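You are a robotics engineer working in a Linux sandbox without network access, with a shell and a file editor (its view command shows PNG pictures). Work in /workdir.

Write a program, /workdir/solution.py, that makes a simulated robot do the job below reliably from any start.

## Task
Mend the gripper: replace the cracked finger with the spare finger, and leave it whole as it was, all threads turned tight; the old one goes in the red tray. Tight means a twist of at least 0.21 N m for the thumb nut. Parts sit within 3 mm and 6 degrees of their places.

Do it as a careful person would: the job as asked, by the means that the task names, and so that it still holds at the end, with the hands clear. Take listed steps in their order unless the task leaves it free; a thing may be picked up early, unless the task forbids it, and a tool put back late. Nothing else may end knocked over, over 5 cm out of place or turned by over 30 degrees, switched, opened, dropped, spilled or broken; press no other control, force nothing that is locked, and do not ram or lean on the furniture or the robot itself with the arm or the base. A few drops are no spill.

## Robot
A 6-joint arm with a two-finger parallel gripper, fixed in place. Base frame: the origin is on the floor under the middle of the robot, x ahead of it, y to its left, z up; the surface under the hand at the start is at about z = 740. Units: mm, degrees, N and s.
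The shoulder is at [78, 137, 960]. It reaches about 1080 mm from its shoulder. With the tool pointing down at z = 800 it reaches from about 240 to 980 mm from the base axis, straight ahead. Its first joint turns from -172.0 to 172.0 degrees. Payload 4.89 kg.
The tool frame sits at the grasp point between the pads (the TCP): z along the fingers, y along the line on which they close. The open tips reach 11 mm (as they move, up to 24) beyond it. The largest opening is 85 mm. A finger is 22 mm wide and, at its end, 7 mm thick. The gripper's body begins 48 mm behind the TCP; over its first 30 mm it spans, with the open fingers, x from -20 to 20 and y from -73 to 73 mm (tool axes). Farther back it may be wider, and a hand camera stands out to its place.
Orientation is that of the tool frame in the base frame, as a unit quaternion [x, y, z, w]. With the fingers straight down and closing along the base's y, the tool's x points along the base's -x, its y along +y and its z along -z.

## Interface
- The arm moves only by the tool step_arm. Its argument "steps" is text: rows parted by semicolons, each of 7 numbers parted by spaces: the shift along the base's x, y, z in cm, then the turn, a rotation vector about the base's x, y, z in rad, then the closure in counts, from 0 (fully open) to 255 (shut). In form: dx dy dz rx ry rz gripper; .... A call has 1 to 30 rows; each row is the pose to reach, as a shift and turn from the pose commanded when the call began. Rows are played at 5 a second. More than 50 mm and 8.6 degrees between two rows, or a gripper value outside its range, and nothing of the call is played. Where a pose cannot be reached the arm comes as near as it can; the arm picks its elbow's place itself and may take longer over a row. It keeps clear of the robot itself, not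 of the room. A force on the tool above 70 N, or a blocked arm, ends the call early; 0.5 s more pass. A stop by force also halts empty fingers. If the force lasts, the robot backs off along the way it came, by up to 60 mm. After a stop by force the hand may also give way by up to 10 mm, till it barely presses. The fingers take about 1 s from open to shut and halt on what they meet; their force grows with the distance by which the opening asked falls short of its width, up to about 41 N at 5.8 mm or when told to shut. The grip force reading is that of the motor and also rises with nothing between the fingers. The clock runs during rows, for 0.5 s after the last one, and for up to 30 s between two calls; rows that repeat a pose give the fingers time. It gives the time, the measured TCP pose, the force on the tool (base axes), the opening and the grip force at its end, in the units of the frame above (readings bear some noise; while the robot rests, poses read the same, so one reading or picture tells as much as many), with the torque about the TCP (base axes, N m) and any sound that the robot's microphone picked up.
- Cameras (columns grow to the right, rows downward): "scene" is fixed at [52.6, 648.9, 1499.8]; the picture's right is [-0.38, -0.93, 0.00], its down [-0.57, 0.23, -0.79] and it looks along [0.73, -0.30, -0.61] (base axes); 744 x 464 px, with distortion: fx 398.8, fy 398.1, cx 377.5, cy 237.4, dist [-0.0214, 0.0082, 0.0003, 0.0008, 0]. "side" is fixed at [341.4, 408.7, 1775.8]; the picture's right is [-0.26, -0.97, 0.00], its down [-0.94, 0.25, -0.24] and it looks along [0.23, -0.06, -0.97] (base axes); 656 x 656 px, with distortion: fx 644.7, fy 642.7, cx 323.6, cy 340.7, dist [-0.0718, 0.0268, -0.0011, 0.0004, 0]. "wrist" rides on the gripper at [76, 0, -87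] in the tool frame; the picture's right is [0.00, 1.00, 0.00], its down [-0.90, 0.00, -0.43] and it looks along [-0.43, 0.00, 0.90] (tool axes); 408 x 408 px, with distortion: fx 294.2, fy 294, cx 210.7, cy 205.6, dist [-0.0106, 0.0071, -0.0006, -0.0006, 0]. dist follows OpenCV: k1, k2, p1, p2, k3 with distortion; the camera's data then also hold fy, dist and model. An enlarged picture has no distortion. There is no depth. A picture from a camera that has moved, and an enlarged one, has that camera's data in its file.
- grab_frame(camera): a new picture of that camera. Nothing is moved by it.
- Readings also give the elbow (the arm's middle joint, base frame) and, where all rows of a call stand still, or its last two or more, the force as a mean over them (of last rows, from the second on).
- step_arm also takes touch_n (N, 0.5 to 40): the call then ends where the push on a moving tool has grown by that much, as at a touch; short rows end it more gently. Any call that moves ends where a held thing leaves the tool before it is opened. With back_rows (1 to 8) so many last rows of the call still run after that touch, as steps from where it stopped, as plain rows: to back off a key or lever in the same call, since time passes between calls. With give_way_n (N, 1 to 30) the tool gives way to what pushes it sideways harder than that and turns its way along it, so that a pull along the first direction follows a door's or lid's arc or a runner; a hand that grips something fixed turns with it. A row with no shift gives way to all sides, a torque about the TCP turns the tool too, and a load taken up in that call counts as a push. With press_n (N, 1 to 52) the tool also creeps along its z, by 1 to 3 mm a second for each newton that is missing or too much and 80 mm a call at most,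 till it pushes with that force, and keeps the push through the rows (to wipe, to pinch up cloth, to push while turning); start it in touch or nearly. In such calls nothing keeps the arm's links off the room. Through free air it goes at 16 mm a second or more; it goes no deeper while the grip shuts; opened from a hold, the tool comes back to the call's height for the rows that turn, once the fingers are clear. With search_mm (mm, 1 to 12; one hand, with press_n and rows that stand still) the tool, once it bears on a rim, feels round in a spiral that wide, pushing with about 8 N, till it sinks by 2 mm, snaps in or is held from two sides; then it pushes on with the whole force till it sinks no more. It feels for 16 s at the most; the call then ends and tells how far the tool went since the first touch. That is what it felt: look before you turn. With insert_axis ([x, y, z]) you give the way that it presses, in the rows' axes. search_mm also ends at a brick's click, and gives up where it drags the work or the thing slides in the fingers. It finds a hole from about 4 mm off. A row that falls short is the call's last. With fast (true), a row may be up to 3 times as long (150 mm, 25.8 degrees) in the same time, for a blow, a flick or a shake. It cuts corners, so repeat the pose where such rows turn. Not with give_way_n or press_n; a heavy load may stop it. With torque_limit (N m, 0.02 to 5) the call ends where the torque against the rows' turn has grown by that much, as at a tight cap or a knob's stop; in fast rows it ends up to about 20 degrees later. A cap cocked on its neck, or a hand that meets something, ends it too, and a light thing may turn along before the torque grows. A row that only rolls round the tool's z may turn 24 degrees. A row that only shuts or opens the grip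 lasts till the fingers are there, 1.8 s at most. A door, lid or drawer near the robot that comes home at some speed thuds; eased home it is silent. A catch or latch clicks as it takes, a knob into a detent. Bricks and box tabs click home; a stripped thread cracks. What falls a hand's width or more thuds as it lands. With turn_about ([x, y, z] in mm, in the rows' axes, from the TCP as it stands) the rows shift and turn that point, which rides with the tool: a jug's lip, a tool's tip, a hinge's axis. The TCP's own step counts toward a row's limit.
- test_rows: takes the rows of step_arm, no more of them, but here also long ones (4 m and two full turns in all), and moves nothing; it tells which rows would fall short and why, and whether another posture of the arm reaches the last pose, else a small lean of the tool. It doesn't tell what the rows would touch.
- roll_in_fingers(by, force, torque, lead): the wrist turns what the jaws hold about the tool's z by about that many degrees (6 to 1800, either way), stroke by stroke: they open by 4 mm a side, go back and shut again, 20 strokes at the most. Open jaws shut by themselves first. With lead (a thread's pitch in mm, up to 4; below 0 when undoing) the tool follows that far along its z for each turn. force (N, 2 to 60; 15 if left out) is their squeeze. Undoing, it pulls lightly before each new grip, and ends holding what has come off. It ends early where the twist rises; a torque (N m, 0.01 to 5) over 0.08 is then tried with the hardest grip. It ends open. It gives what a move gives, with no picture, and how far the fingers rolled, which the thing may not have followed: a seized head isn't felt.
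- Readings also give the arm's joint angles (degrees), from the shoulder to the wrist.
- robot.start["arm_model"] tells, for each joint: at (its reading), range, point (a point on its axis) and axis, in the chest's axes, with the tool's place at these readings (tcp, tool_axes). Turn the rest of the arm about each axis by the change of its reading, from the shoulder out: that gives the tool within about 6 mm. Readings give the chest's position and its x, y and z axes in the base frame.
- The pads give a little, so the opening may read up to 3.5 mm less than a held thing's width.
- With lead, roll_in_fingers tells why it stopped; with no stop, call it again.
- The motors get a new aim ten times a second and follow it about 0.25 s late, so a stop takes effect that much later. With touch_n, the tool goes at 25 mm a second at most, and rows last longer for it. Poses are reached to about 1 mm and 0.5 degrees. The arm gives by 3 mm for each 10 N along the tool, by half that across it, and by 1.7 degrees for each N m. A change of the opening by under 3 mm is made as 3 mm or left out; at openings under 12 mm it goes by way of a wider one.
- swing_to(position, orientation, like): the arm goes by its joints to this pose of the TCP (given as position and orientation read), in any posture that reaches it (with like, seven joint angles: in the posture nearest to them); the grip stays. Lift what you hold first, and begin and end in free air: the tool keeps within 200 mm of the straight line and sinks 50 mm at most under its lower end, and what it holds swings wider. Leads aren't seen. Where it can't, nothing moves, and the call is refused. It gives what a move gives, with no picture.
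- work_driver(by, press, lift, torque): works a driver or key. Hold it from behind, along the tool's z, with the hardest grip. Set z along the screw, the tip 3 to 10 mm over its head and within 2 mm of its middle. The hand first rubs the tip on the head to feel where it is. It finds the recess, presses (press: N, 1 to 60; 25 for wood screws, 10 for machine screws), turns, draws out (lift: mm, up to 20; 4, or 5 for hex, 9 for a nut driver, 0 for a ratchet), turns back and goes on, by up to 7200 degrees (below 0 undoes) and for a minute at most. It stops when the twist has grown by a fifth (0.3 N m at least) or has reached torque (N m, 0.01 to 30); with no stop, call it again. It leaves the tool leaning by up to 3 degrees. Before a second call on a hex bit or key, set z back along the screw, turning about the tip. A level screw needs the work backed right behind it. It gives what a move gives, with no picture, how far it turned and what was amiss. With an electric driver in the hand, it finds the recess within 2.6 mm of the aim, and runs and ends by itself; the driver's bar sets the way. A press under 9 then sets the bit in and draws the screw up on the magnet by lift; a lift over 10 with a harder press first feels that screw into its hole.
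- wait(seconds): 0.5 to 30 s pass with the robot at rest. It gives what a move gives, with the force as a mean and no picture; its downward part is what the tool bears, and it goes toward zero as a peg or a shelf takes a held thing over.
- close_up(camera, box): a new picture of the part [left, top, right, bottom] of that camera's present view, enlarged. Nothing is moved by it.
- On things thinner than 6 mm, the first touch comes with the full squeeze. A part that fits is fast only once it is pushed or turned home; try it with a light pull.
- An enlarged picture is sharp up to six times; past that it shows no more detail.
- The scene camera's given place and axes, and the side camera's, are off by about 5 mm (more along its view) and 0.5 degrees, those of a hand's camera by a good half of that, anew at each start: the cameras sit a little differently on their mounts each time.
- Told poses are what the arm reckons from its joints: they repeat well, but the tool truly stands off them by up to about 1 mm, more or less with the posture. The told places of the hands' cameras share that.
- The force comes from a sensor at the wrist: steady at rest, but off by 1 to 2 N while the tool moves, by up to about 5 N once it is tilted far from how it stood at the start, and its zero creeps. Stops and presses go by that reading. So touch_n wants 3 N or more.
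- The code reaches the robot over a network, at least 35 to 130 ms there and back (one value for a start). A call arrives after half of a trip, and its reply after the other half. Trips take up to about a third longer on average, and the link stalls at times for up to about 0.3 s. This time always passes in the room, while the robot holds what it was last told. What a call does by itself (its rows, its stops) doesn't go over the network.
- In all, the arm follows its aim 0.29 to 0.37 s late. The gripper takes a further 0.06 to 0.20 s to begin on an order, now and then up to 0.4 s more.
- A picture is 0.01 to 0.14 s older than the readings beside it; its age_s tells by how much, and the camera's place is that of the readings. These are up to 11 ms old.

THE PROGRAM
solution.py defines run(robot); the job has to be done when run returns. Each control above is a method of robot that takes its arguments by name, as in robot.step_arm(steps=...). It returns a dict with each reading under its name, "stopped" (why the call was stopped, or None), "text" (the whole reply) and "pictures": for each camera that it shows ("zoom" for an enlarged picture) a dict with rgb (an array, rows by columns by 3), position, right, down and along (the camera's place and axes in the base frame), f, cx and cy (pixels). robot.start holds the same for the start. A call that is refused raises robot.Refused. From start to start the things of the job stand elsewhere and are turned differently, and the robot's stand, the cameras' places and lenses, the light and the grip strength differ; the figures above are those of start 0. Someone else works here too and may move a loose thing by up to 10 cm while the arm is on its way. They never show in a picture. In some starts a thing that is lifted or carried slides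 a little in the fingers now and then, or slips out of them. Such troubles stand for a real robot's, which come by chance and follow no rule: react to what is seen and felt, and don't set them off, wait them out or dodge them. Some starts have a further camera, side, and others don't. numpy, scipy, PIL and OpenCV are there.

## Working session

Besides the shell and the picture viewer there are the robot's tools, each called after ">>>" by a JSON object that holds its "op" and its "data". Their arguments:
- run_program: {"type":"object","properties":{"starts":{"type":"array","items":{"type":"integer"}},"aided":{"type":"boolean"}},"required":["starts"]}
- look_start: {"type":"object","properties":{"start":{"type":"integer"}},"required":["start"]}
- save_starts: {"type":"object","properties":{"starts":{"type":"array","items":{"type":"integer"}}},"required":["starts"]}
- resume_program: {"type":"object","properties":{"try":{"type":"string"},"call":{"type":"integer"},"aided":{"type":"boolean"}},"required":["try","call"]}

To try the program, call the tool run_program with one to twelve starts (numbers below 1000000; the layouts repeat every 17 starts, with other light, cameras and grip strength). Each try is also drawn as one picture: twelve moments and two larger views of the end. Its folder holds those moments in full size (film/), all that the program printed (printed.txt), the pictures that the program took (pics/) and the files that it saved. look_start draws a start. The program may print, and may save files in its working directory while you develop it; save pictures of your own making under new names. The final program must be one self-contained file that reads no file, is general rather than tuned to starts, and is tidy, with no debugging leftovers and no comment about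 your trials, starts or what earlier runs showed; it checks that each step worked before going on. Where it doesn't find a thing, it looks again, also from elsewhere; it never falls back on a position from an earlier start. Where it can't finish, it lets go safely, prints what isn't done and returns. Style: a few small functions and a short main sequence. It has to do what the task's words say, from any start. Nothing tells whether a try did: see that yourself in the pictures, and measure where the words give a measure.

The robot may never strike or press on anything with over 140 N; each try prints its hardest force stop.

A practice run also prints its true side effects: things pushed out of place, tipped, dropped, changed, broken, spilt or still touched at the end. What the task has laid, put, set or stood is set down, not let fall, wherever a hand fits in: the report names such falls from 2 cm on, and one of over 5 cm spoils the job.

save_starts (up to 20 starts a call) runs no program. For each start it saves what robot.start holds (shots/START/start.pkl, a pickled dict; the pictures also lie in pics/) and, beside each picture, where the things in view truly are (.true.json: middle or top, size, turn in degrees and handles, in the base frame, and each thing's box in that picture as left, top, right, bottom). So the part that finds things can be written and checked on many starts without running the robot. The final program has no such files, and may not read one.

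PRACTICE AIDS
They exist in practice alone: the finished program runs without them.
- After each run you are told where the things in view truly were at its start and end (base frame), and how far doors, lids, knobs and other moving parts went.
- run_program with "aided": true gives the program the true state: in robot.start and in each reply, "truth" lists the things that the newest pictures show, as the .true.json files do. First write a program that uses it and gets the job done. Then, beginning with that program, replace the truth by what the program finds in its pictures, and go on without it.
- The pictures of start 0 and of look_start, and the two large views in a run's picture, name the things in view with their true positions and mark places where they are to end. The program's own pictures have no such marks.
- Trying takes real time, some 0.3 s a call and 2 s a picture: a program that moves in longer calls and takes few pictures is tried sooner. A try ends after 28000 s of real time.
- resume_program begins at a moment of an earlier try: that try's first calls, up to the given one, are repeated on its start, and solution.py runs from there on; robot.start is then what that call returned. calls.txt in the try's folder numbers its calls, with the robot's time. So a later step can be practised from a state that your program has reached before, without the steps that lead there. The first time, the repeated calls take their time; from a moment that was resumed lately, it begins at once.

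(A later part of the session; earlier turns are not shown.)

```bash
cd /workdir; sed -n '/^>> run_down/,$p' runs/014_start0/log.txt | grep -v "^ *File\|~~\|close_up" | cut -c1-170 | sed -n '1,4p;34,78p'
```

```text
>> run_down ['[-178.00 0.00 66.00 | yaw 180.00 zx 0.00 zy 0.00]'] real 562
185 t547 screw_on/run_down/move r8  [-177.85 -0.10 99.60 | yaw 124.11 zx -0.08 zy -0.14] F[-2.5, -6.0, 1.1] M[-0.17, 0.06, 0.04] w27.7 g40  
186 t551 screw_on/run_down/move r9  [-178.55 -0.80 100.90 | yaw -123.94 zx 0.06 zy 0.58] F[-2.3, -2.3, 1.0] M[-0.18, 0.04, 0.01] w30.0 g41  
187 t553 screw_on/run_down/move r5 {'torque_limit': 0.12} [-178.35 0.80 100.40 | yaw 123.75 zx 0.21 zy -0.30] F[2.7, -1.8, 0.9] M[-0.02, 0.02, 0.04] w30.0 g41  
217 t645 screw_on/run_down/move r15 {'torque_limit': 0.12} [-178.35 0.40 93.90 | yaw 124.22 zx 0.18 zy -0.19] F[0.6, -4.0, 0.0] M[0.0, -0.05, 0.04] w27.7 g33  
218 t648 screw_on/run_down/move r9  [-178.65 -1.00 94.70 | yaw -124.05 zx -0.16 zy 0.65] F[-2.6, -3.3, 0.7] M[-0.08, 0.04, -0.02] w30.0 g40  
219 t652 screw_on/run_down/move r15 {'torque_limit': 0.12} [-178.35 0.80 94.30 | yaw 123.75 zx 0.36 zy -0.01] F[0.6, -4.4, 2.1] M[0.03, -0.02, 0.04] w30.0 g39  
220 t656 screw_on/run_down/move r9  [-178.35 -0.90 93.90 | yaw -123.80 zx -0.16 zy 0.65] F[-3.2, -3.1, 1.2] M[-0.13, -0.01, 0.01] w27.7 g33  
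221 t660 screw_on/run_down/move r15 {'torque_limit': 0.12} [-178.15 0.80 93.50 | yaw 124.33 zx 0.47 zy 0.03] F[-0.1, -4.7, 1.5] M[-0.01, 0.04, 0.02] w27.7 g34  
222 t664 screw_on/run_down/move r9  [-178.65 -1.10 93.20 | yaw -123.69 zx -0.16 zy 0.65] F[-3.2, -3.8, 1.2] M[-0.13, 0.04, -0.01] w30.0 g40  
223 t668 screw_on/run_down/move r15 {'torque_limit': 0.12} [-178.85 0.60 92.90 | yaw 147.77 zx 0.36 zy 0.07] F[1.8, -0.9, -0.1] M[-0.04, 0.08, -0.14] w30.0 g40 STOP stopp
224 t671 screw_on/run_down/move r8  [-177.75 -0.10 93.60 | yaw -123.32 zx -0.15 zy 0.29] F[-1.5, -0.8, 0.3] M[-0.09, -0.05, 0.03] w30.0 g40  
225 t672 screw_on/run_down/move r14 {'torque_limit': 0.12} [-177.75 -0.30 93.50 | yaw -125.24 zx 0.18 zy 0.18] F[-0.3, 0.2, -0.5] M[-0.05, 0.01, -0.12] w30.0 g40 STOP sto
226 t675 screw_on/run_down/move r5  [-177.95 -0.10 92.50 | yaw -123.58 zx -0.30 zy 0.21] F[0.1, 0.4, -0.1] M[-0.03, -0.04, 0.0] w30.0 g41  
227 t676 screw_on/run_down/move r14 {'torque_limit': 0.12} [-177.95 -0.20 92.50 | yaw -124.88 zx -0.29 zy 0.21] F[-1.3, -0.4, 1.0] M[0.04, -0.08, -0.13] w30.0 g41 STOP st
228 t678 screw_on/run_down/move r5  [-177.85 -0.20 92.80 | yaw -123.80 zx 0.03 zy 0.11] F[-0.1, -0.4, 0.0] M[-0.05, -0.07, 0.0] w30.0 g41  
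229 t679 screw_on/run_down/move r15 {'torque_limit': 0.12} [-177.85 -0.30 92.80 | yaw -125.86 zx 0.04 zy 0.11] F[-0.2, 0.7, -0.3] M[-0.06, -0.04, -0.12] w29.7 g40 STOP st
230 t682 screw_on/run_down/move r5  [-177.95 -0.30 92.90 | yaw -123.69 zx 0.03 zy 0.11] F[-0.3, 0.1, 0.1] M[-0.03, -0.03, 0.01] w30.0 g41  
231 t683 screw_on/run_down/move r14 {'torque_limit': 0.12} [-177.95 -0.40 92.90 | yaw -126.08 zx 0.04 zy 0.11] F[0.3, 0.6, -0.1] M[0.01, 0.01, -0.13] w29.7 g40 STOP stopp
232 t686 screw_on/run_down/move r5  [-177.95 -0.40 93.00 | yaw -123.80 zx 0.03 zy 0.11] F[0.1, 0.1, -0.3] M[-0.02, -0.05, 0.0] w30.0 g40  
233 t687 screw_on/run_down/move r14 {'torque_limit': 0.12} [-177.95 -0.40 93.00 | yaw -125.14 zx 0.03 zy 0.11] F[-0.4, 0.0, -0.4] M[-0.04, -0.08, -0.12] w30.0 g41 STOP st
234 t690 screw_on/run_down/move r5  [-177.95 -0.30 93.00 | yaw -123.58 zx 0.03 zy 0.11] F[0.8, 0.2, 0.0] M[-0.07, 0.08, 0.0] w30.0 g41  
235 t690 screw_on/run_down/move r14 {'torque_limit': 0.12} [-178.05 -0.40 93.00 | yaw -125.86 zx 0.04 zy 0.11] F[0.1, 0.0, 0.1] M[-0.05, -0.03, -0.11] w30.0 g41 STOP stop
236 t693 screw_on/run_down/move r5  [-178.05 -0.40 93.10 | yaw -123.80 zx 0.03 zy 0.11] F[0.4, 0.6, 0.0] M[-0.07, -0.06, -0.01] w30.0 g41  
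237 t694 screw_on/run_down/move r14 {'torque_limit': 0.12} [-177.85 -0.00 93.10 | yaw -124.66 zx 0.03 zy 0.11] F[1.6, 0.0, 0.0] M[-0.07, 0.06, -0.12] w30.0 g41 STOP stopp
238 t697 screw_on/run_down/move r5  [-178.05 -0.30 93.10 | yaw -124.05 zx -0.08 zy 0.14] F[-0.5, -0.1, 0.4] M[-0.03, 0.0, 0.0] w30.0 g41  
239 t698 screw_on/run_down/move r14 {'torque_limit': 0.12} [-178.05 -0.30 93.10 | yaw -125.86 zx -0.07 zy 0.14] F[-0.2, 0.1, 0.1] M[-0.02, -0.01, -0.09] w29.7 g40 STOP st
240 t700 screw_on/run_down/move r5  [-178.05 -0.40 93.20 | yaw -123.69 zx -0.08 zy 0.14] F[-0.3, 0.2, 0.2] M[-0.07, -0.03, -0.01] w29.7 g41  
241 t702 screw_on/run_down/move r14 {'torque_limit': 0.12} [-178.15 -0.40 93.20 | yaw -126.08 zx -0.07 zy 0.14] F[-0.6, -0.1, 1.0] M[-0.04, 0.03, -0.06] w29.0 g39 STOP st
242 t704 screw_on/run_down/move r5  [-177.65 0.60 93.40 | yaw -123.69 zx -0.19 zy 0.18] F[-0.2, -0.3, 0.4] M[-0.1, 0.03, 0.01] w29.7 g41  
243 t706 screw_on/run_down/move r14 {'torque_limit': 0.12} [-177.55 0.40 93.40 | yaw -144.89 zx -0.05 zy 0.15] F[-0.5, -0.5, 0.6] M[-0.08, -0.04, -0.13] w28.1 g35 STOP st
244 t709 screw_on/run_down/move r5  [-177.75 0.50 93.50 | yaw -123.80 zx -0.08 zy 0.14] F[0.8, 1.1, -0.1] M[-0.06, 0.0, -0.01] w30.0 g40  
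245 t710 screw_on/run_down/move r14 {'torque_limit': 0.12} [-177.75 0.50 93.50 | yaw -125.25 zx -0.07 zy 0.14] F[0.5, 0.6, 0.3] M[-0.02, 0.02, -0.14] w30.0 g40 STOP stopp
246 t712 screw_on/run_down/move r5  [-177.75 0.40 93.40 | yaw -123.32 zx -0.08 zy 0.14] F[-0.6, 0.1, 1.2] M[-0.05, -0.01, 0.01] w30.0 g40  
247 t713 screw_on/run_down/move r14 {'torque_limit': 0.12} [-177.75 0.40 93.40 | yaw -125.14 zx -0.07 zy 0.14] F[0.7, 0.2, 0.0] M[0.03, 0.05, -0.12] w30.0 g41 STOP stoppe
248 t716 screw_on/run_down/move r5  [-177.75 0.40 93.40 | yaw -123.94 zx -0.08 zy 0.14] F[0.4, 0.3, 0.9] M[-0.06, 0.05, -0.02] w30.0 g41  
249 t717 screw_on/run_down/move r14 {'torque_limit': 0.12} [-177.75 0.40 93.30 | yaw -126.33 zx -0.07 zy 0.14] F[0.2, 0.4, -0.2] M[-0.04, -0.01, -0.11] w29.7 g40 STOP sto
<< run_down False
250 t719 screw_on/release/move r6  [-177.35 -0.50 138.00 | yaw -125.86 zx 0.04 zy 0.11] F[0.0, 0.2, -0.1] M[-0.05, 0.02, 0.0] w39.6 g0  
Traceback (most recent call last):
<run_path>.Trouble: the left thumb nut is not tight on its seat

!! calls 250 sim 719.2 real 780
```

```bash
cd /workdir && for s in 0 1 3 5 6 8; do echo "== $s"; grep -E "fit |<< check_grip|<< lower|!!|thud" runs/014_start$s/log.txt | sed -E 's/truth centre/T/; s/ +/ /g; s/<< lower (-?[0-9]+\.[0-9])[0-9]*/L\1/; s/<< check_grip/G/; s/ fit //; s/(spare|keeper|thumb) (finger|plate|nut)/\1/' | cut -c1-165 | awk '/^L/{printf "%s ",$0; next}{print}' ; done | head -120
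```

```text
== 0
spare [307.63 -50.39 4.21 | yaw 145.16 zx -0.24 zy -0.27] tilt 0 agree [0.92 0.86 0.6 ] (11.3s) T [308.07 -50.04 32. ] yaw -35 tilt 0 z [ 4. 60.]
L0.7 L0.2 L1.0 L-0.5 spare [307.40 -50.93 4.09 | yaw 144.69 zx -0.24 zy -0.27] tilt 0 agree [0.86] (0.1s) T [308.07 -50.04 32. ] yaw -35 tilt 0 z [ 4. 60.]
spare [64.85 -0.13 72.30 | yaw 179.96 zx 0.53 zy 0.29] tilt 1 agree [0.86] (1.3s) T [ 65.05 0.83 100. ] yaw 0 tilt 0 z [ 72. 128.]
G [-0.00 0.00 38.00 | yaw 0.00 zx 0.00 zy 0.00]
L0.1 spare [64.75 0.07 51.91 | yaw 179.92 zx -0.02 zy 0.21] tilt 0 agree [0.64 0.68 0.69] (0.3s) T [65.05 0.83 80. ] yaw 0 tilt 0 z [ 52. 108.]
keeper [1.01 -260.29 0.43 | yaw 179.88 zx 0.00 zy 0.00] tilt 0 agree [0.94] (0.2s) T [ 0.19 -260.21 7. ] yaw 0 tilt 0 z [ 0. 14.]
keeper [-0.08 0.64 120.18 | yaw 179.84 zx 0.15 zy -0.11] tilt 0 agree [0.88] (2.5s) T [ 0.05 0.79 128. ] yaw 0 tilt 0 z [120. 135.]
G [0.40 -0.27 25.12 | yaw 0.03 zx -0.31 zy 0.05]
L-0.5 keeper [0.13 -0.51 61.47 | yaw 179.88 zx 0.00 zy -1.51] tilt 2 agree [0.62 0.94 0.64] (0.6s) T [ 0.05 -0.21 69. ] yaw 0 tilt 0 z [62. 76.]
left thumb [-109.92 -119.54 -0.07 | yaw 179.82 zx 0.00 zy 0.00] tilt 0 agree [0.95] (0.1s) T [-109.89 -118.27 9. ] yaw 22 tilt 0 z [ 0. 18.]
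left thumb [-177.07 -0.47 94.43 | yaw -179.97 zx -0.44 zy 0.45] tilt 1 agree [0.89] (0.8s) T [-177.95 -0.3 103. ] yaw 22 tilt 0 z [ 94. 112.]
G [1.07 -0.22 26.07 | yaw -0.00 zx 0.20 zy 0.05]
L-0.0 !! calls 250 sim 719.2 real 780
== 1
spare [334.69 40.79 3.81 | yaw 11.97 zx 0.02 zy -0.05] tilt 0 agree [0.97 0.99 0.92] (10.7s) T [335.15 40.78 32. ] yaw 12 tilt 0 z [ 4. 60.]
L-0.1 L0.7 L0.1 L-0.1 spare [334.57 40.72 4.03 | yaw 12.01 zx 0.02 zy -0.05] tilt 0 agree [0.95] (0.2s) T [335.15 40.78 32. ] yaw 12 tilt 0 z [ 4. 60.]
spare [56.87 -0.10 71.80 | yaw -0.12 zx 13.30 zy 0.30] tilt 13 agree [0.83] (1.3s) T [ 65.15 -0.2 101. ] yaw -0 tilt 0 z [ 73. 129.]
G [8.21 0.08 39.84 | yaw 0.02 zx 13.06 zy 0.09]
L3.5 spare [69.26 0.15 71.49 | yaw -0.17 zx 13.48 zy -0.08] tilt 13 agree [0.79] (1.3s) T [ 66.15 -0.2 103. ] yaw -0 tilt 13 z [ 71. 135.]
G [4.59 0.07 42.16 | yaw 0.04 zx 26.47 zy 0.21]
L3.7 spare [68.57 -0.20 72.99 | yaw -0.15 zx 2.79 zy 0.53] tilt 3 agree [0.67] (1.1s) T [ 55.15 -0.2 102. ] yaw -0 tilt 27 z [ 68. 137.]
G [1.16 0.03 43.09 | yaw 0.02 zx 29.20 zy 0.19]
L5.4 spare [61.21 0.75 75.13 | yaw 0.17 zx -4.03 zy 0.11] tilt 4 agree [0.83] (1.3s) T [ 49.15 0.8 105. ] yaw -0 tilt 29 z [ 70. 139.]
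G [3.70 0.00 42.99 | yaw 0.02 zx 25.05 zy 0.18]
L3.0 spare [64.95 0.59 51.88 | yaw 0.06 zx 0.02 zy -0.00] tilt 0 agree [0.73 0.7 0.72] (0.3s) T [65.15 -0.2 80. ] yaw -0 tilt 0 z [ 52. 108.]
keeper [0.32 -260.15 0.48 | yaw -0.33 zx 0.00 zy 0.00] tilt 0 agree [0.92] (0.2s) T [ 1.14 -260.2 7. ] yaw -0 tilt 0 z [ 0. 14.]
!! Setback: the keeper did not get to its place.
keeper [0.18 -231.36 -0.89 | yaw -0.35 zx -0.08 zy 0.33] tilt 0 agree [0.97 0.87 0.93] (3.1s) T [ 0.14 -231.2 7. ] yaw -0 tilt 0 z [ 0. 14.]
keeper [-0.21 -0.35 122.00 | yaw -0.08 zx 0.22 zy -0.03] tilt 0 agree [0.89] (2.4s) T [ 0.15 -0.2 129. ] yaw -0 tilt 0 z [121. 137.]
G [0.02 -0.05 22.90 | yaw 0.24 zx 0.38 zy 0.03]
L-0.0 keeper [0.30 0.03 61.41 | yaw 0.21 zx -0.04 zy -1.01] tilt 1 agree [0.56 0.83 0.67] (0.5s) T [ 0.15 -0.2 69. ] yaw -0 tilt 0 z [62. 76.]
left thumb [-109.91 -120.16 -0.03 | yaw 1.00 zx 0.00 zy 0.00] tilt 0 agree [0.94] (0.1s) T [-109.86 -120.19 9. ] yaw 22 tilt 0 z [ 0. 18.]
left thumb [-178.37 0.20 94.02 | yaw 0.16 zx -0.30 zy -0.32] tilt 0 agree [0.84] (1.2s) T [-177.85 -0.19 103. ] yaw 23 tilt 0 z [ 94. 112.]
G [-0.15 0.04 26.38 | yaw 0.00 zx -0.46 zy -0.01]
L-0.0 !! calls 279 sim 767.4 real 873
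== 3
spare [214.49 -70.58 4.16 | yaw 172.14 zx -0.02 zy 0.00] tilt 0 agree [1. 1. 0.99] (8.2s) T [214.96 -70.94 32. ] yaw -8 tilt 0 z [ 4. 60.]
L0.7 L-0.5 L-0.0 L1.2e-13 spare [214.50 -70.52 4.01 | yaw 172.04 zx -0.02 zy 0.00] tilt 0 agree [0.67] (0.1s) T [214.96 -70.94 32. ] yaw -8 tilt 0 z [ 4. 60.]
spare [64.22 -0.53 72.10 | yaw -179.81 zx 0.64 zy -0.07] tilt 1 agree [0.89] (1.3s) T [ 65. 0.13 101. ] yaw -0 tilt 0 z [ 72. 129.]
G [0.00 -0.00 38.00 | yaw -0.00 zx -0.00 zy -0.00]
L0.3 spare [65.27 0.39 52.18 | yaw -179.91 zx -0.04 zy 0.12] tilt 0 agree [0.6 0.66 0.62] (0.3s) T [65. 0.13 80. ] yaw -0 tilt 0 z [ 52. 108.]
keeper [0.32 -259.55 -0.12 | yaw -179.99 zx 0.00 zy 0.00] tilt 0 agree [0.96] (0.2s) T [ -0.12 -259.84 7. ] yaw -0 tilt 0 z [ 0. 14.]
keeper [-0.92 -0.44 120.10 | yaw 179.96 zx -0.18 zy 0.15] tilt 0 agree [0.9] (2.4s) T [ -0. 0.16 128. ] yaw -0 tilt 0 z [121. 135.]
G [-0.45 0.09 24.90 | yaw -0.15 zx 0.10 zy -0.10]
L-0.4 keeper [0.56 -0.25 61.27 | yaw 179.93 zx -0.32 zy -1.24] tilt 1 agree [0.62 0.77 0.51] (0.6s) T [-0. -0.84 69. ] yaw -0 tilt 0 z [62. 76.]
left thumb [-110.30 -119.35 -0.23 | yaw -178.90 zx 0.00 zy 0.00] tilt 0 agree [0.94] (0.1s) T [-110.06 -118.79 9. ] yaw 22 tilt 0 z [ 0. 18.]
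left thumb [-179.51 -0.93 93.12 | yaw -179.89 zx 3.84 zy 0.29] tilt 4 agree [0.91] (1.1s) T [-178. -0.76 103. ] yaw 23 tilt 0 z [ 94. 112.]
G [-1.77 0.21 27.47 | yaw 0.00 zx -4.16 zy -0.04]
L7.0 left thumb [-176.39 0.04 94.52 | yaw -179.86 zx -4.03 zy 0.08] tilt 4 agree [0.83] (0.9s) T [-177. 0.24 104. ] yaw 23 tilt 4 z [ 94. 115.]
G [-0.40 0.22 26.63 | yaw 0.00 zx -0.50 zy -0.08]
L-0.9 !! calls 257 sim 697.0 real 768
== 5
spare [286.38 -73.92 4.48 | yaw 5.08 zx 0.17 zy 0.01] tilt 0 agree [0.74 0.76 1. ] (6.0s) T [287.04 -74.25 32. ] yaw 5 tilt 0 z [ 4. 60.]
L1.3 L0.2 L-0.2 L1.7 spare [286.59 -73.84 4.42 | yaw 5.31 zx 0.17 zy 0.01] tilt 0 agree [1.] (0.1s) T [287.04 -74.25 32. ] yaw 5 tilt 0 z [ 4. 60.]
spare [64.24 0.22 72.51 | yaw 179.88 zx 0.67 zy 0.02] tilt 1 agree [0.83] (1.3s) T [ 65.06 -0.18 100. ] yaw -0 tilt 0 z [ 72. 129.]
G [0.00 0.00 38.00 | yaw -0.00 zx 0.00 zy 0.00]
L0.4 spare [65.55 0.04 51.93 | yaw 179.76 zx 0.09 zy 0.04] tilt 0 agree [0.7 0.62 0.61] (0.3s) T [65.06 -0.18 80. ] yaw -0 tilt 0 z [ 52. 108.]
keeper [-0.20 -260.24 0.06 | yaw 179.83 zx 0.00 zy 0.00] tilt 0 agree [0.95] (0.2s) T [ -0.02 -260.16 7. ] yaw -0 tilt 0 z [ 0. 14.]
keeper [-0.82 -0.43 119.93 | yaw 179.90 zx -0.11 zy -0.27] tilt 0 agree [0.91] (2.5s) T [ -0.94 -1.16 128. ] yaw -0 tilt 0 z [120. 135.]
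G [-0.35 -0.28 25.47 | yaw -0.08 zx -0.06 zy 0.05]
L-0.1 keeper [0.18 -0.18 61.31 | yaw 179.70 zx -0.04 zy -1.37] tilt 1 agree [0.64 0.83 0.63] (0.5s) T [ 0.06 -1.16 69. ] yaw -0 tilt 0 z [62. 76.]
left thumb [-110.34 -119.44 -0.20 | yaw -179.89 zx 0.00 zy 0.00] tilt 0 agree [0.95] (0.1s) T [-109.98 -120.12 9. ] yaw 22 tilt 0 z [ 0. 18.]
left thumb [-177.02 -0.35 94.55 | yaw 179.90 zx -0.84 zy 0.31] tilt 1 agree [0.86] (1.3s) T [-177.94 -1.1 103. ] yaw 22 tilt 0 z [ 94. 112.]
G [0.55 -0.16 26.34 | yaw 0.00 zx 0.92 zy 0.06]
L0.0 !! calls 251 sim 685.6 real 726
== 6
spare [168.24 -101.10 4.15 | yaw 158.90 zx -0.03 zy 0.05] tilt 0 agree [0.85 0.99 0.99] (10.6s) T [ 167.9 -100.9 32. ] yaw -21 tilt 0 z [ 4. 60.]
L-0.5 L0.0 L-0.1 L1.2 spare [168.65 -100.87 4.25 | yaw 158.85 zx -0.03 zy 0.05] tilt 0 agree [1.] (0.1s) T [ 167.9 -100.9 32. ] yaw -21 tilt 0 z [ 4. 60.]
spare [63.51 -0.82 72.71 | yaw -179.99 zx 0.22 zy -0.01] tilt 0 agree [0.82] (1.2s) T [ 63.97 -0.83 101. ] yaw -0 tilt 0 z [ 73. 129.]
G [0.00 0.00 38.00 | yaw 0.00 zx 0.00 zy 0.00]
L0.6 spare [64.35 0.26 52.10 | yaw -179.54 zx 0.04 zy 0.11] tilt 0 agree [0.69 0.67 0.61] (0.2s) T [64.97 0.17 80. ] yaw -0 tilt 0 z [ 52. 108.]
keeper [-0.14 -260.27 -0.11 | yaw -179.51 zx 0.00 zy 0.00] tilt 0 agree [0.98] (0.2s) T [ -0.21 -260.78 7. ] yaw -0 tilt 0 z [ 0. 14.]
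keeper [-0.76 0.27 120.29 | yaw -179.77 zx -0.14 zy 0.07] tilt 0 agree [0.86] (2.5s) T [ -1.03 0.22 127. ] yaw -0 tilt 0 z [120. 135.]
G [-0.57 -0.29 24.51 | yaw 0.05 zx 0.06 zy -0.01]
L-0.0 keeper [-0.10 -0.53 61.47 | yaw 179.96 zx -0.28 zy -1.27] tilt 1 agree [0.55 0.84 0.6 ] (0.3s) T [-0.03 -0.78 69. ] yaw -0 tilt 0 z [62. 76.]
left thumb [-109.12 -120.62 -0.18 | yaw 179.90 zx 0.00 zy 0.00] tilt 0 agree [0.96] (0.1s) T [-109.11 -120.71 9. ] yaw 21 tilt 0 z [ 0. 18.]
left thumb [-179.70 0.54 93.25 | yaw 179.88 zx 4.76 zy 0.02] tilt 5 agree [0.86] (1.2s) T [-178.03 0.34 103. ] yaw 22 tilt 0 z [ 94. 112.]
G [-1.85 -0.19 27.05 | yaw 0.00 zx -4.92 zy 0.03]
L7.7 left thumb [-176.25 -0.01 95.11 | yaw 179.72 zx -5.11 zy 0.37] tilt 5 agree [0.86] (0.8s) T [-177.03 0.34 104. ] yaw 22 tilt 5 z [ 93. 114.]
G [-0.11 -0.20 26.08 | yaw 0.01 zx 0.08 zy 0.04]
L0.2 !! calls 257 sim 718.5 real 780
== 8
spare [268.38 25.63 3.96 | yaw 25.40 zx -0.06 zy -0.03] tilt 0 agree [0.85 0.91 0.88] (6.1s) T [267.01 25.74 32. ] yaw 26 tilt 0 z [ 4. 60.]
L0.5 L0.4 L0.0 L0.9 spare [268.28 25.67 4.20 | yaw 25.62 zx -0.06 zy -0.03] tilt 0 agree [0.99] (0.1s) T [267.01 25.74 32. ] yaw 26 tilt 0 z [ 4. 60.]
spare [66.29 -0.26 71.97 | yaw 0.13 zx -0.41 zy 0.08] tilt 0 agree [0.76] (1.3s) T [ 64.07 -0.47 101. ] yaw 0 tilt 0 z [ 73. 129.]
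G [0.00 -0.00 38.00 | yaw -0.00 zx -0.00 zy 0.00]
L0.4 spare [65.17 -0.09 51.94 | yaw -0.54 zx 0.04 zy -0.12] tilt 0 agree [0.61 0.64 0.59] (0.3s) T [64.07 -0.47 80. ] yaw 0 tilt 0 z [ 52. 108.]
keeper [-0.59 -260.59 0.15 | yaw -0.05 zx 0.00 zy 0.00] tilt 0 agree [0.89] (0.2s) T [ -0.92 -260.7 7. ] yaw 0 tilt 0 z [ 0. 14.]
keeper [-0.32 -0.98 119.43 | yaw -0.16 zx 0.11 zy -0.31] tilt 0 agree [0.92] (2.4s) T [ -0.98 -0.49 127. ] yaw 0 tilt 0 z [120. 134.]
G [-0.06 -0.12 26.27 | yaw -0.05 zx 0.34 zy 0.03]
L-0.2 keeper [-0.64 0.26 61.43 | yaw 0.15 zx -0.05 zy -0.32] tilt 0 agree [0.59 0.92 0.64] (0.4s) T [-1.69 0.22 69. ] yaw 0 tilt 0 z [62. 76.]
left thumb [-110.58 -120.66 -0.09 | yaw 0.40 zx 0.00 zy 0.00] tilt 0 agree [0.95] (0.1s) T [-111.26 -120.72 9. ] yaw 21 tilt 0 z [ 0. 18.]
left thumb [-173.45 -0.65 89.59 | yaw 0.03 zx 20.37 zy 0.06] tilt 20 agree [0.89] (1.1s) T [-178.46 -1.24 103. ] yaw 22 tilt 0 z [ 94. 112.]
G [-4.04 -0.03 31.62 | yaw -0.00 zx 20.48 zy -0.01]
L4.8 left thumb [-183.65 0.54 96.65 | yaw -1.26 zx -19.83 zy -2.44] tilt 20 agree [0.88] (1.2s) T [-188.36 0.18 105. ] yaw 22 tilt 20 z [ 91. 120.]
G [-0.08 0.03 27.80 | yaw -0.00 zx -0.29 zy -0.00]
L-0.6 !! calls 252 sim 686.8 real 733
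```

```bash
cd /workdir && cat src/a_geometry.py src/b_vision.py
```

```text
"""Mend the gripper on the bench: swap its cracked finger for the spare one.

Poses are 4 x 4 matrices, in mm and degrees. Once the gripper's rail is found they are all
given in its frame: origin on the table under its middle, x along it, y away from the robot.
"""
from collections import namedtuple
from itertools import product

import cv2
import numpy as np
from numpy.linalg import inv, norm
from scipy.ndimage import maximum_filter1d
from scipy.spatial import ConvexHull
from scipy.spatial.transform import Rotation

TABLE = 740                       # height of the table in the base frame
SLOTS = (-130, -65, 0, 65, 130)   # the fingers' places along the rail
STUDS = (-178, 178)               # the nuts' places along the rail
FINGER_SEAT, PLATE_SEAT, NUT_SEAT, TRAY_FLOOR = 52, 62, 66, 4
THREAD, PITCH = 7.8, 1.25         # a nut's travel on its stud, and its travel in one turn
CLEAR = 150                       # at this height the empty hand passes over all the parts
LOW, MARGIN = 28, 12              # a carried part's least height, and its least distance from things
LANE = -70                        # long moves run along this line, in front of the rail
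NUT_HOLD = 27                     # the TCP's height over the base of a nut that it turns
UPRIGHT = 20                      # a part that leans more than this has fallen over
SWING = 56                        # the hand may turn this far either way beside a finger
TIGHT = 0.36                      # N m, the twist that the nuts are given
DOWN = np.diag([-1.0, 1.0, -1.0, 1.0])


class Trouble(Exception):
    """A step can't be completed."""


class Setback(Trouble):
    """A step went wrong, but can be tried again."""


# ---------------------------------------------------------------- geometry

def frame(shift=(0, 0, 0), turn=(0, 0, 0)):
    pose = np.eye(4)
    pose[:3, :3] = Rotation.from_rotvec(turn, degrees=True).as_matrix()
    pose[:3, 3] = shift
    return pose


def at(x=0, y=0, z=0, yaw=0):
    return frame((x, y, z), (0, 0, yaw))


def pitched(angle):
    return frame(turn=(0, angle, 0))


def turn_of(pose):
    return Rotation.from_matrix(pose[:3, :3]).as_rotvec(degrees=True)


def yaw_of(pose):
    return np.degrees(np.arctan2(pose[1, 0], pose[0, 0]))


def tilt_of(pose):
    return np.degrees(np.arccos(np.clip(pose[2, 2], -1, 1)))


def wrap(angle):
    return (angle + 180) % 360 - 180


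def apply(pose, points):
    return np.asarray(points, float) @ pose[:3, :3].T + pose[:3, 3]


def unit(vectors):
    return vectors / np.maximum(norm(vectors, axis=-1, keepdims=True), 1e-9)


def box(xs, ys, zs):
    return list(product(xs, ys, zs))


def disc(radius, zs, x=0):
    angles = np.linspace(0, 2 * np.pi, 40, endpoint=False)
    return [(x + radius * np.cos(a), radius * np.sin(a), z) for a in angles for z in zs]


class Body:
    """A union of convex solids, each given by the planes of its faces."""

    def __init__(self, planes):
        self.planes = planes

    def __add__(self, other):
        return Body(self.planes + other.planes)

    def placed(self, pose):
        return Body([planes @ inv(pose) for planes in self.planes])

    def distance(self, points):
        """About how far each point lies outside the body; below zero inside."""
        return np.min([(points @ p[:, :3].T + p[:, 3]).max(-1) for p in self.planes], axis=0)

    def hides(self, eye, points, limit=0.995):
        """Whether the body meets the line of sight to each point, before that share of the way."""
        hidden = np.zeros(points.shape[:-1], bool)
        for planes in self.planes:
            slope = (points - eye) @ planes[:, :3].T + 1e-9
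            share = -(planes[:, :3] @ eye + planes[:, 3]) / slope
            enter = np.where(slope < 0, share, 0).max(-1)
            hidden |= enter < np.where(slope > 0, share, limit).min(-1).clip(max=limit)
        return hidden


class Shape(Body):
    """A body that is given by the corners of its solids, with points along its edges."""

    def __init__(self, solids, spacing=1.5):
        super().__init__([])
        edges = []
        for corners in map(np.array, solids):
            hull = ConvexHull(corners)
            self.planes.append(np.unique(hull.equations.round(6), axis=0))
            normals = hull.equations[:, :3]
            for (face, corner), other in np.ndenumerate(hull.neighbors):
                if other > face and normals[face] @ normals[other] < 0.9999:
                    a, b = corners[np.delete(hull.simplices[face], corner)]
                    count = max(1, round(norm(b - a) / spacing))
                    edges += [(a + (b - a) * (k + 0.5) / count, unit(b - a), normals[face], normals[other])
                              for k in range(count)]
        edges = np.array(edges).transpose(1, 0, 2)
        points, _, left, right = edges
        seam = np.minimum(self.distance(points + 0.05 * left - 0.02 * right),
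                          self.distance(points + 0.05 * right - 0.02 * left)) < 0
        self.points, self.tangents, self.left, self.right = edges[:, ~seam]

    def bottom(self, pose):
        return apply(pose, self.points)[:, 2].min()

    def edges(self, eye, creases):
        """Points on the outline as seen from the eye, and the way outward at each."""
        sight = self.points - eye
        outward = unit(np.cross(self.tangents, sight))
        outward *= np.where((outward * (self.left + self.right)).sum(1) < 0, -1, 1)[:, None]
        seen = ((sight * self.left).sum(1) > 0) != ((sight * self.right).sum(1) > 0)
        seen[seen] = ~self.hides(eye, (self.points + 0.3 * outward)[seen], np.inf)
        if creases:
            seen |= ((self.left * self.right).sum(1) < 0.5) & ~self.hides(eye, self.points)
        return self.points[seen], outward[seen]


def nut_solids(x=0):
    return [disc(14.78, (6, 18), x), disc(4.3, (17, 18.05), x), disc(6.5, (0, 7), x)]


def finger_solids():
    horns = [box((2.5 * s, 17 * s), (-7, 7), (33,)) + box((9.5 * s, 17 * s), (-7, 7), (50,))
             + box((12 * s, 13.6 * s), (-3.9, 3.9), (56,)) for s in (-1, 1)]
    return [box((-21, 21), (-13, 13), (0, 9.7)), box((-17, 17), (-7, 7), (9.7, 33))] + horns


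def plate_solids():
    holes = sorted([(x, 4.7, 4.7) for x in STUDS] + [(x, 18.5, 8.6) for x in SLOTS])
    ends = [-200] + [x + s * length for x, length, _ in holes for s in (-1, 1)] + [200]
    bars = [box(span, (-21, 21), (0, 4)) for span in zip(ends[::2], ends[1::2])]
    sides = [box((x - length, x + length), (s * width, s * 21), (0, 4))
             for x, length, width in holes for s in (-1, 1)]
    return bars + sides + [box((-149, 149), (21 * s, 23.85 * s), (0, 14)) for s in (-1, 1)]


def tip_length(opening):
    """How far the finger tips stand out beyond the TCP at that opening."""
    return np.sqrt(57.15 ** 2 - (opening / 2 - 6.2) ** 2) - 33.15


def hand_shape(opening):
    half, tip = opening / 2, tip_length(opening)
    jaws = [box((-11, 11), (s * half, s * (half + 7)), (tip, tip - 37))
            + box((-19, 19), (s * half, s * (half + 33)), (-48,)) for s in (-1, 1)]
    palm, camera = box((-20, 20), (-half - 33, half + 33), (-48, -78)), box((20, 105), (-25, 25), (-68, -130))
    return Shape(jaws + [palm, camera], 7)


BOTH_NUTS = Shape(nut_solids(STUDS[0]) + nut_solids(STUDS[1]))
FRAME = Shape([box((-200, 200), (-22, 22), (36, PLATE_SEAT - 1)),                            # rail
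               *(box((x - 4, x + 4), (-4, 4), (36, 81)) for x in STUDS),                     # studs
               box((-90, 90), (-60, 60), (0, 10)), disc(45, (0, 36))], 100)                  # stand
LEAFLET = Shape([box((-240, 240), (85, 400), (0,)) + box((-240, 240), (200, 400), (270,))], 100)


# ---------------------------------------------------------------- seeing

def contrast(a, b):
    return (a - b) / (a + b + 30)


def ramp(values, low, high):
    return np.clip((values - low) / (high - low), 0, 1)


def blue(r, g, b):
    return ramp(contrast(b, r), 0.2, 0.34)


def brass(r, g, b):
    return ramp(contrast(g, b), 0.15, 0.25) * ramp(contrast(r, g), -0.08, 0)


def red(r, g, b):
    return ramp(contrast(r, g), 0.22, 0.34) * ramp(contrast(g, b), 0.3, 0.2)


def grey(r, g, b):
    return ramp(contrast(r, b), 0.07, 0.03) * ramp(contrast(b, r), 0.3, 0.2) * ramp(contrast(g, r), 0.2, 0.12)


def dark(r, g, b):
    return grey(r, g, b) * ramp(r, 110, 80)


# middle: the height at which the part is gripped; rests: the pitch and spin of each way in which it can lie
Part = namedtuple("Part", "name shape tone middle rests")
NUT_SHAPE = Shape(nut_solids())
NUTS = [Part(f"{side} thumb nut", NUT_SHAPE, brass, 12, ((0, 0), (36, 0), (90, 0), (180, 0)))
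        for side in ("left", "right")]
PLATE = Part("keeper plate", Shape(plate_solids(), 3), dark, 7, ((0, 0),))
SPARE = Part("spare finger", Shape(finger_solids()), blue, 27, ((0, 0), (96, 0), (98, 90)))
CRACKED = SPARE._replace(name="cracked finger", tone=grey)

GRID = np.dstack(np.meshgrid(np.arange(-480, 481, 2.0), np.arange(-400, 281, 2.0), [0.0]))


def camera_of(picture):
    """The camera's pose in the base frame, as told with its picture."""
    return np.vstack([np.array([picture[key] for key in ("right", "down", "along", "position")]).T, (0, 0, 0, 1)])


class View:
    """A picture, the pose of the camera that took it, and the body of what blocks its sight."""

    def __init__(self, picture, camera, blockers=Body([])):
        self.focal = np.array([picture["f"], picture.get("fy", picture["f"])])
        self.centre = np.array([picture["cx"], picture["cy"]])
        self.distortion = picture.get("dist", (0, 0))[:2]
        self.image = cv2.GaussianBlur(picture["rgb"].astype(np.float32), (0, 0), 0.7)
        self.camera, self.blockers = camera, blockers

    def project(self, local):
        """Pixels of points that are given in the camera's frame."""
        flat = local[..., :2] / np.maximum(local[..., 2:], 1)
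        square = np.minimum((flat ** 2).sum(-1, keepdims=True), 2)
        return flat * (1 + square * (self.distortion[0] + square * self.distortion[1])) * self.focal + self.centre

    def pixels(self, points):
        return self.project(apply(inv(self.camera), points))

    def colours(self, pixels):
        return cv2.remap(self.image, pixels.astype(np.float32), None, cv2.INTER_LINEAR,
                         borderMode=cv2.BORDER_REPLICATE)

    def tone(self, tone, pixels):
        return tone(*np.moveaxis(self.colours(pixels), -1, 0))

    def shows(self, points):
        """Whether each point lies within the picture and not behind a blocker."""
        pixels = self.pixels(points)
        shown = ((pixels > 2) & (pixels < np.array(self.image.shape[1::-1]) - 3)).all(-1)
        shown[shown] = ~self.blockers.hides(self.camera[:3, 3], points[shown])
        return shown

    def plan(self, tone, height):
        """Where the level of that height shows the tone, as a mask over GRID."""
        points = GRID + (0, 0, height)
        mask = self.tone(tone, self.pixels(points)) > 0.5
        mask[mask] = self.shows(points[mask])
        return mask

    def seen_at(self, points, height):
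        """Where the lines of sight to the points pass that height."""
        eye = self.camera[:3, 3]
        return eye + (points - eye) * (height - eye[2]) / (points[..., 2:] - eye[2])

    def match(self, shape, tone, pose, reach, creases=False):
        """The shape's edge points, the image edge found across each, its normal, and whether it is distinct."""
        points, outward = shape.edges(apply(inv(pose), self.camera[:3, 3]), creases)
        shown = self.shows(apply(pose, points))
        points, outward = points[shown], outward[shown]
        if not len(points):
            return points, np.zeros((0, 2)), np.zeros((0, 2)), np.zeros(0, bool)
        pixels = self.pixels(apply(pose, points))
        normals = unit(self.pixels(apply(pose, points + 0.1 * outward)) - pixels)
        steps = np.arange(-reach - 4, reach + 5)
        lines = pixels[:, None] + normals[:, None] * steps[:, None]
        colours, tones = self.colours(lines), self.tone(tone, lines)
        slope = norm(colours[:, 4:-2] - colours[:, 2:-4], axis=2)
        appeal = slope if creases else np.sqrt(slope) * (0.3 + np.clip(tones[:, :-6] - tones[:, 6:], 0, 1))
        peaks = (slope[:, 1:-1] >= slope[:, :-2]) & (slope[:, 1:-1] >= slope[:, 2:]) & (slope[:, 1:-1] > 8)
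        peak = (appeal[:, 1:-1] * peaks).argmax(1) + 1
        before, best, after = (slope[np.arange(len(peak)), peak + k] for k in (-1, 0, 1))
        between = np.clip(0.5 * (before - after) / np.minimum(before - 2 * best + after, -1e-6), -1, 1)
        return points, pixels + normals * (steps[peak + 3] + between)[:, None], normals, peaks.any(1)

    def agreement(self, shape, tone, pose):
        """The share of the shape's outline that lies on edges of the picture; its four sides count alike."""
        points, found, normals, distinct = self.match(shape, tone, pose, 5)
        close = distinct & (norm(self.pixels(apply(pose, points)) - found, axis=1) < 1.5)
        sides = 2 * (abs(normals[:, 0]) > abs(normals[:, 1])) + (normals.sum(1) > 0)
        return (np.bincount(sides, close, 4) / np.bincount(sides, None, 4).clip(min=4)).mean()


def fit(shape, tone, pose, views, slack, camera_slack=(0,) * 6, reaches=(16, 11, 7, 5, 3, 2)):
    """Shift and turn the pose, and the camera on its mount, till the shape's edges lie on those seen.

    The slacks give the errors to be expected: three shifts and three turns each.
    """
    scale, change = np.r_[slack, camera_slack], np.zeros(12)
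    free = np.eye(12)[scale > 0]

    def poses(change):
        shift, turn, camera_shift, camera_turn = (change * scale).reshape(4, 3)
        return pose @ frame(shift, turn), frame(camera_shift, camera_turn)

    def misses(change):
        moved, mount = poses(change)
        return np.concatenate([((view.project(apply(inv(view.camera @ mount) @ moved, points[good])) - found[good])
                                * normals[good]).sum(1) for view, (points, found, normals, good) in zip(views, matches)])

    for reach in reaches:
        moved, mount = poses(change)
        matches = [view.match(shape, tone, view.camera @ inv(view.camera @ mount) @ moved, reach, reach < 4)
                   for view in views]
        for softness in (reach / 2, reach / 3, reach / 4):
            miss = misses(change)
            slopes = np.array([misses(change + 1e-3 * axis) - miss for axis in free]) / 1e-3
            weighted = slopes / (1 + (miss / softness) ** 2)
            change = change - np.linalg.solve(weighted @ slopes.T + 8 * np.eye(len(free)),
                                              weighted @ miss + 8 * free @ change) @ free
    return poses(change)


def best_fit(part, guesses, views, slack):
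    """The pose of the part that agrees best with the views, or None if none agrees well."""
    best, most = None, 0.55
    for guess, reaches in product(guesses, ((4, 3, 2), (16, 11, 7, 5, 3, 2))):
        pose, _ = fit(part.shape, part.tone, guess, views, slack, reaches=reaches)
        agreement = np.mean([view.agreement(part.shape, part.tone, pose) for view in views])
        if agreement > most:
            best, most = pose, agreement + 0.02
    return best


def blobs(mask, least, most):
    """The places on GRID of each patch in the mask whose area lies in that range."""
    count, labels = cv2.connectedComponents(mask.astype(np.uint8))
    areas = 4 * np.bincount(labels.ravel())
    return [GRID[labels == k] for k in range(1, count) if least < areas[k] < most]


def spot_rail(view, robot_place):
    """How well a row of four blue fingers and one other between two nuts shows, its pose, and that other's place."""
    mask = blue(*np.moveaxis(view.image, -1, 0)) > 0.5
    _, _, stats, middles = cv2.connectedComponentsWithStats(mask.astype(np.uint8))
    middles = middles[1:][np.argsort(-stats[1:, cv2.CC_STAT_AREA])[:25]]
    if not len(middles):
        return 0, None, None
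    rays = np.c_[(middles - view.centre) / view.focal, np.ones(len(middles))] @ view.camera[:3, :3].T
    level = FINGER_SEAT + 30
    seeds = view.seen_at(view.camera[:3, 3] + rays, level)
    poses = [at(x, y, 0, yaw) @ at(-slot) for x, y, _ in seeds for yaw in range(0, 180, 2) for slot in SLOTS]

    def share(tone, places, half):
        patches = np.array([box((x - half, x, x + half), (-5, 0, 5), (level,)) for x in places])
        points = np.einsum("nij,mj->nmi", np.array(poses)[:, :3], np.c_[patches.reshape(-1, 3), np.ones(9 * len(places))])
        return (view.tone(tone, view.pixels(points)) * view.shows(points)).reshape(len(poses), -1, 9).mean(2)

    fingers, gaps, nuts = share(blue, SLOTS, 12), share(blue, np.add(SLOTS[1:], -32.5), 7), share(brass, STUDS, 8)
    scores = fingers.sum(1) - 2 * fingers.min(1) - gaps.sum(1) + 0.5 * nuts.sum(1)
    best = scores.argmax()
    pose, slot = poses[best], SLOTS[fingers[best].argmin()]
    if pose[:2, 1] @ (pose[:2, 3] - robot_place[:2]) < 0:
        pose, slot = pose @ at(yaw=180), -slot
    return scores[best], pose, slot
```

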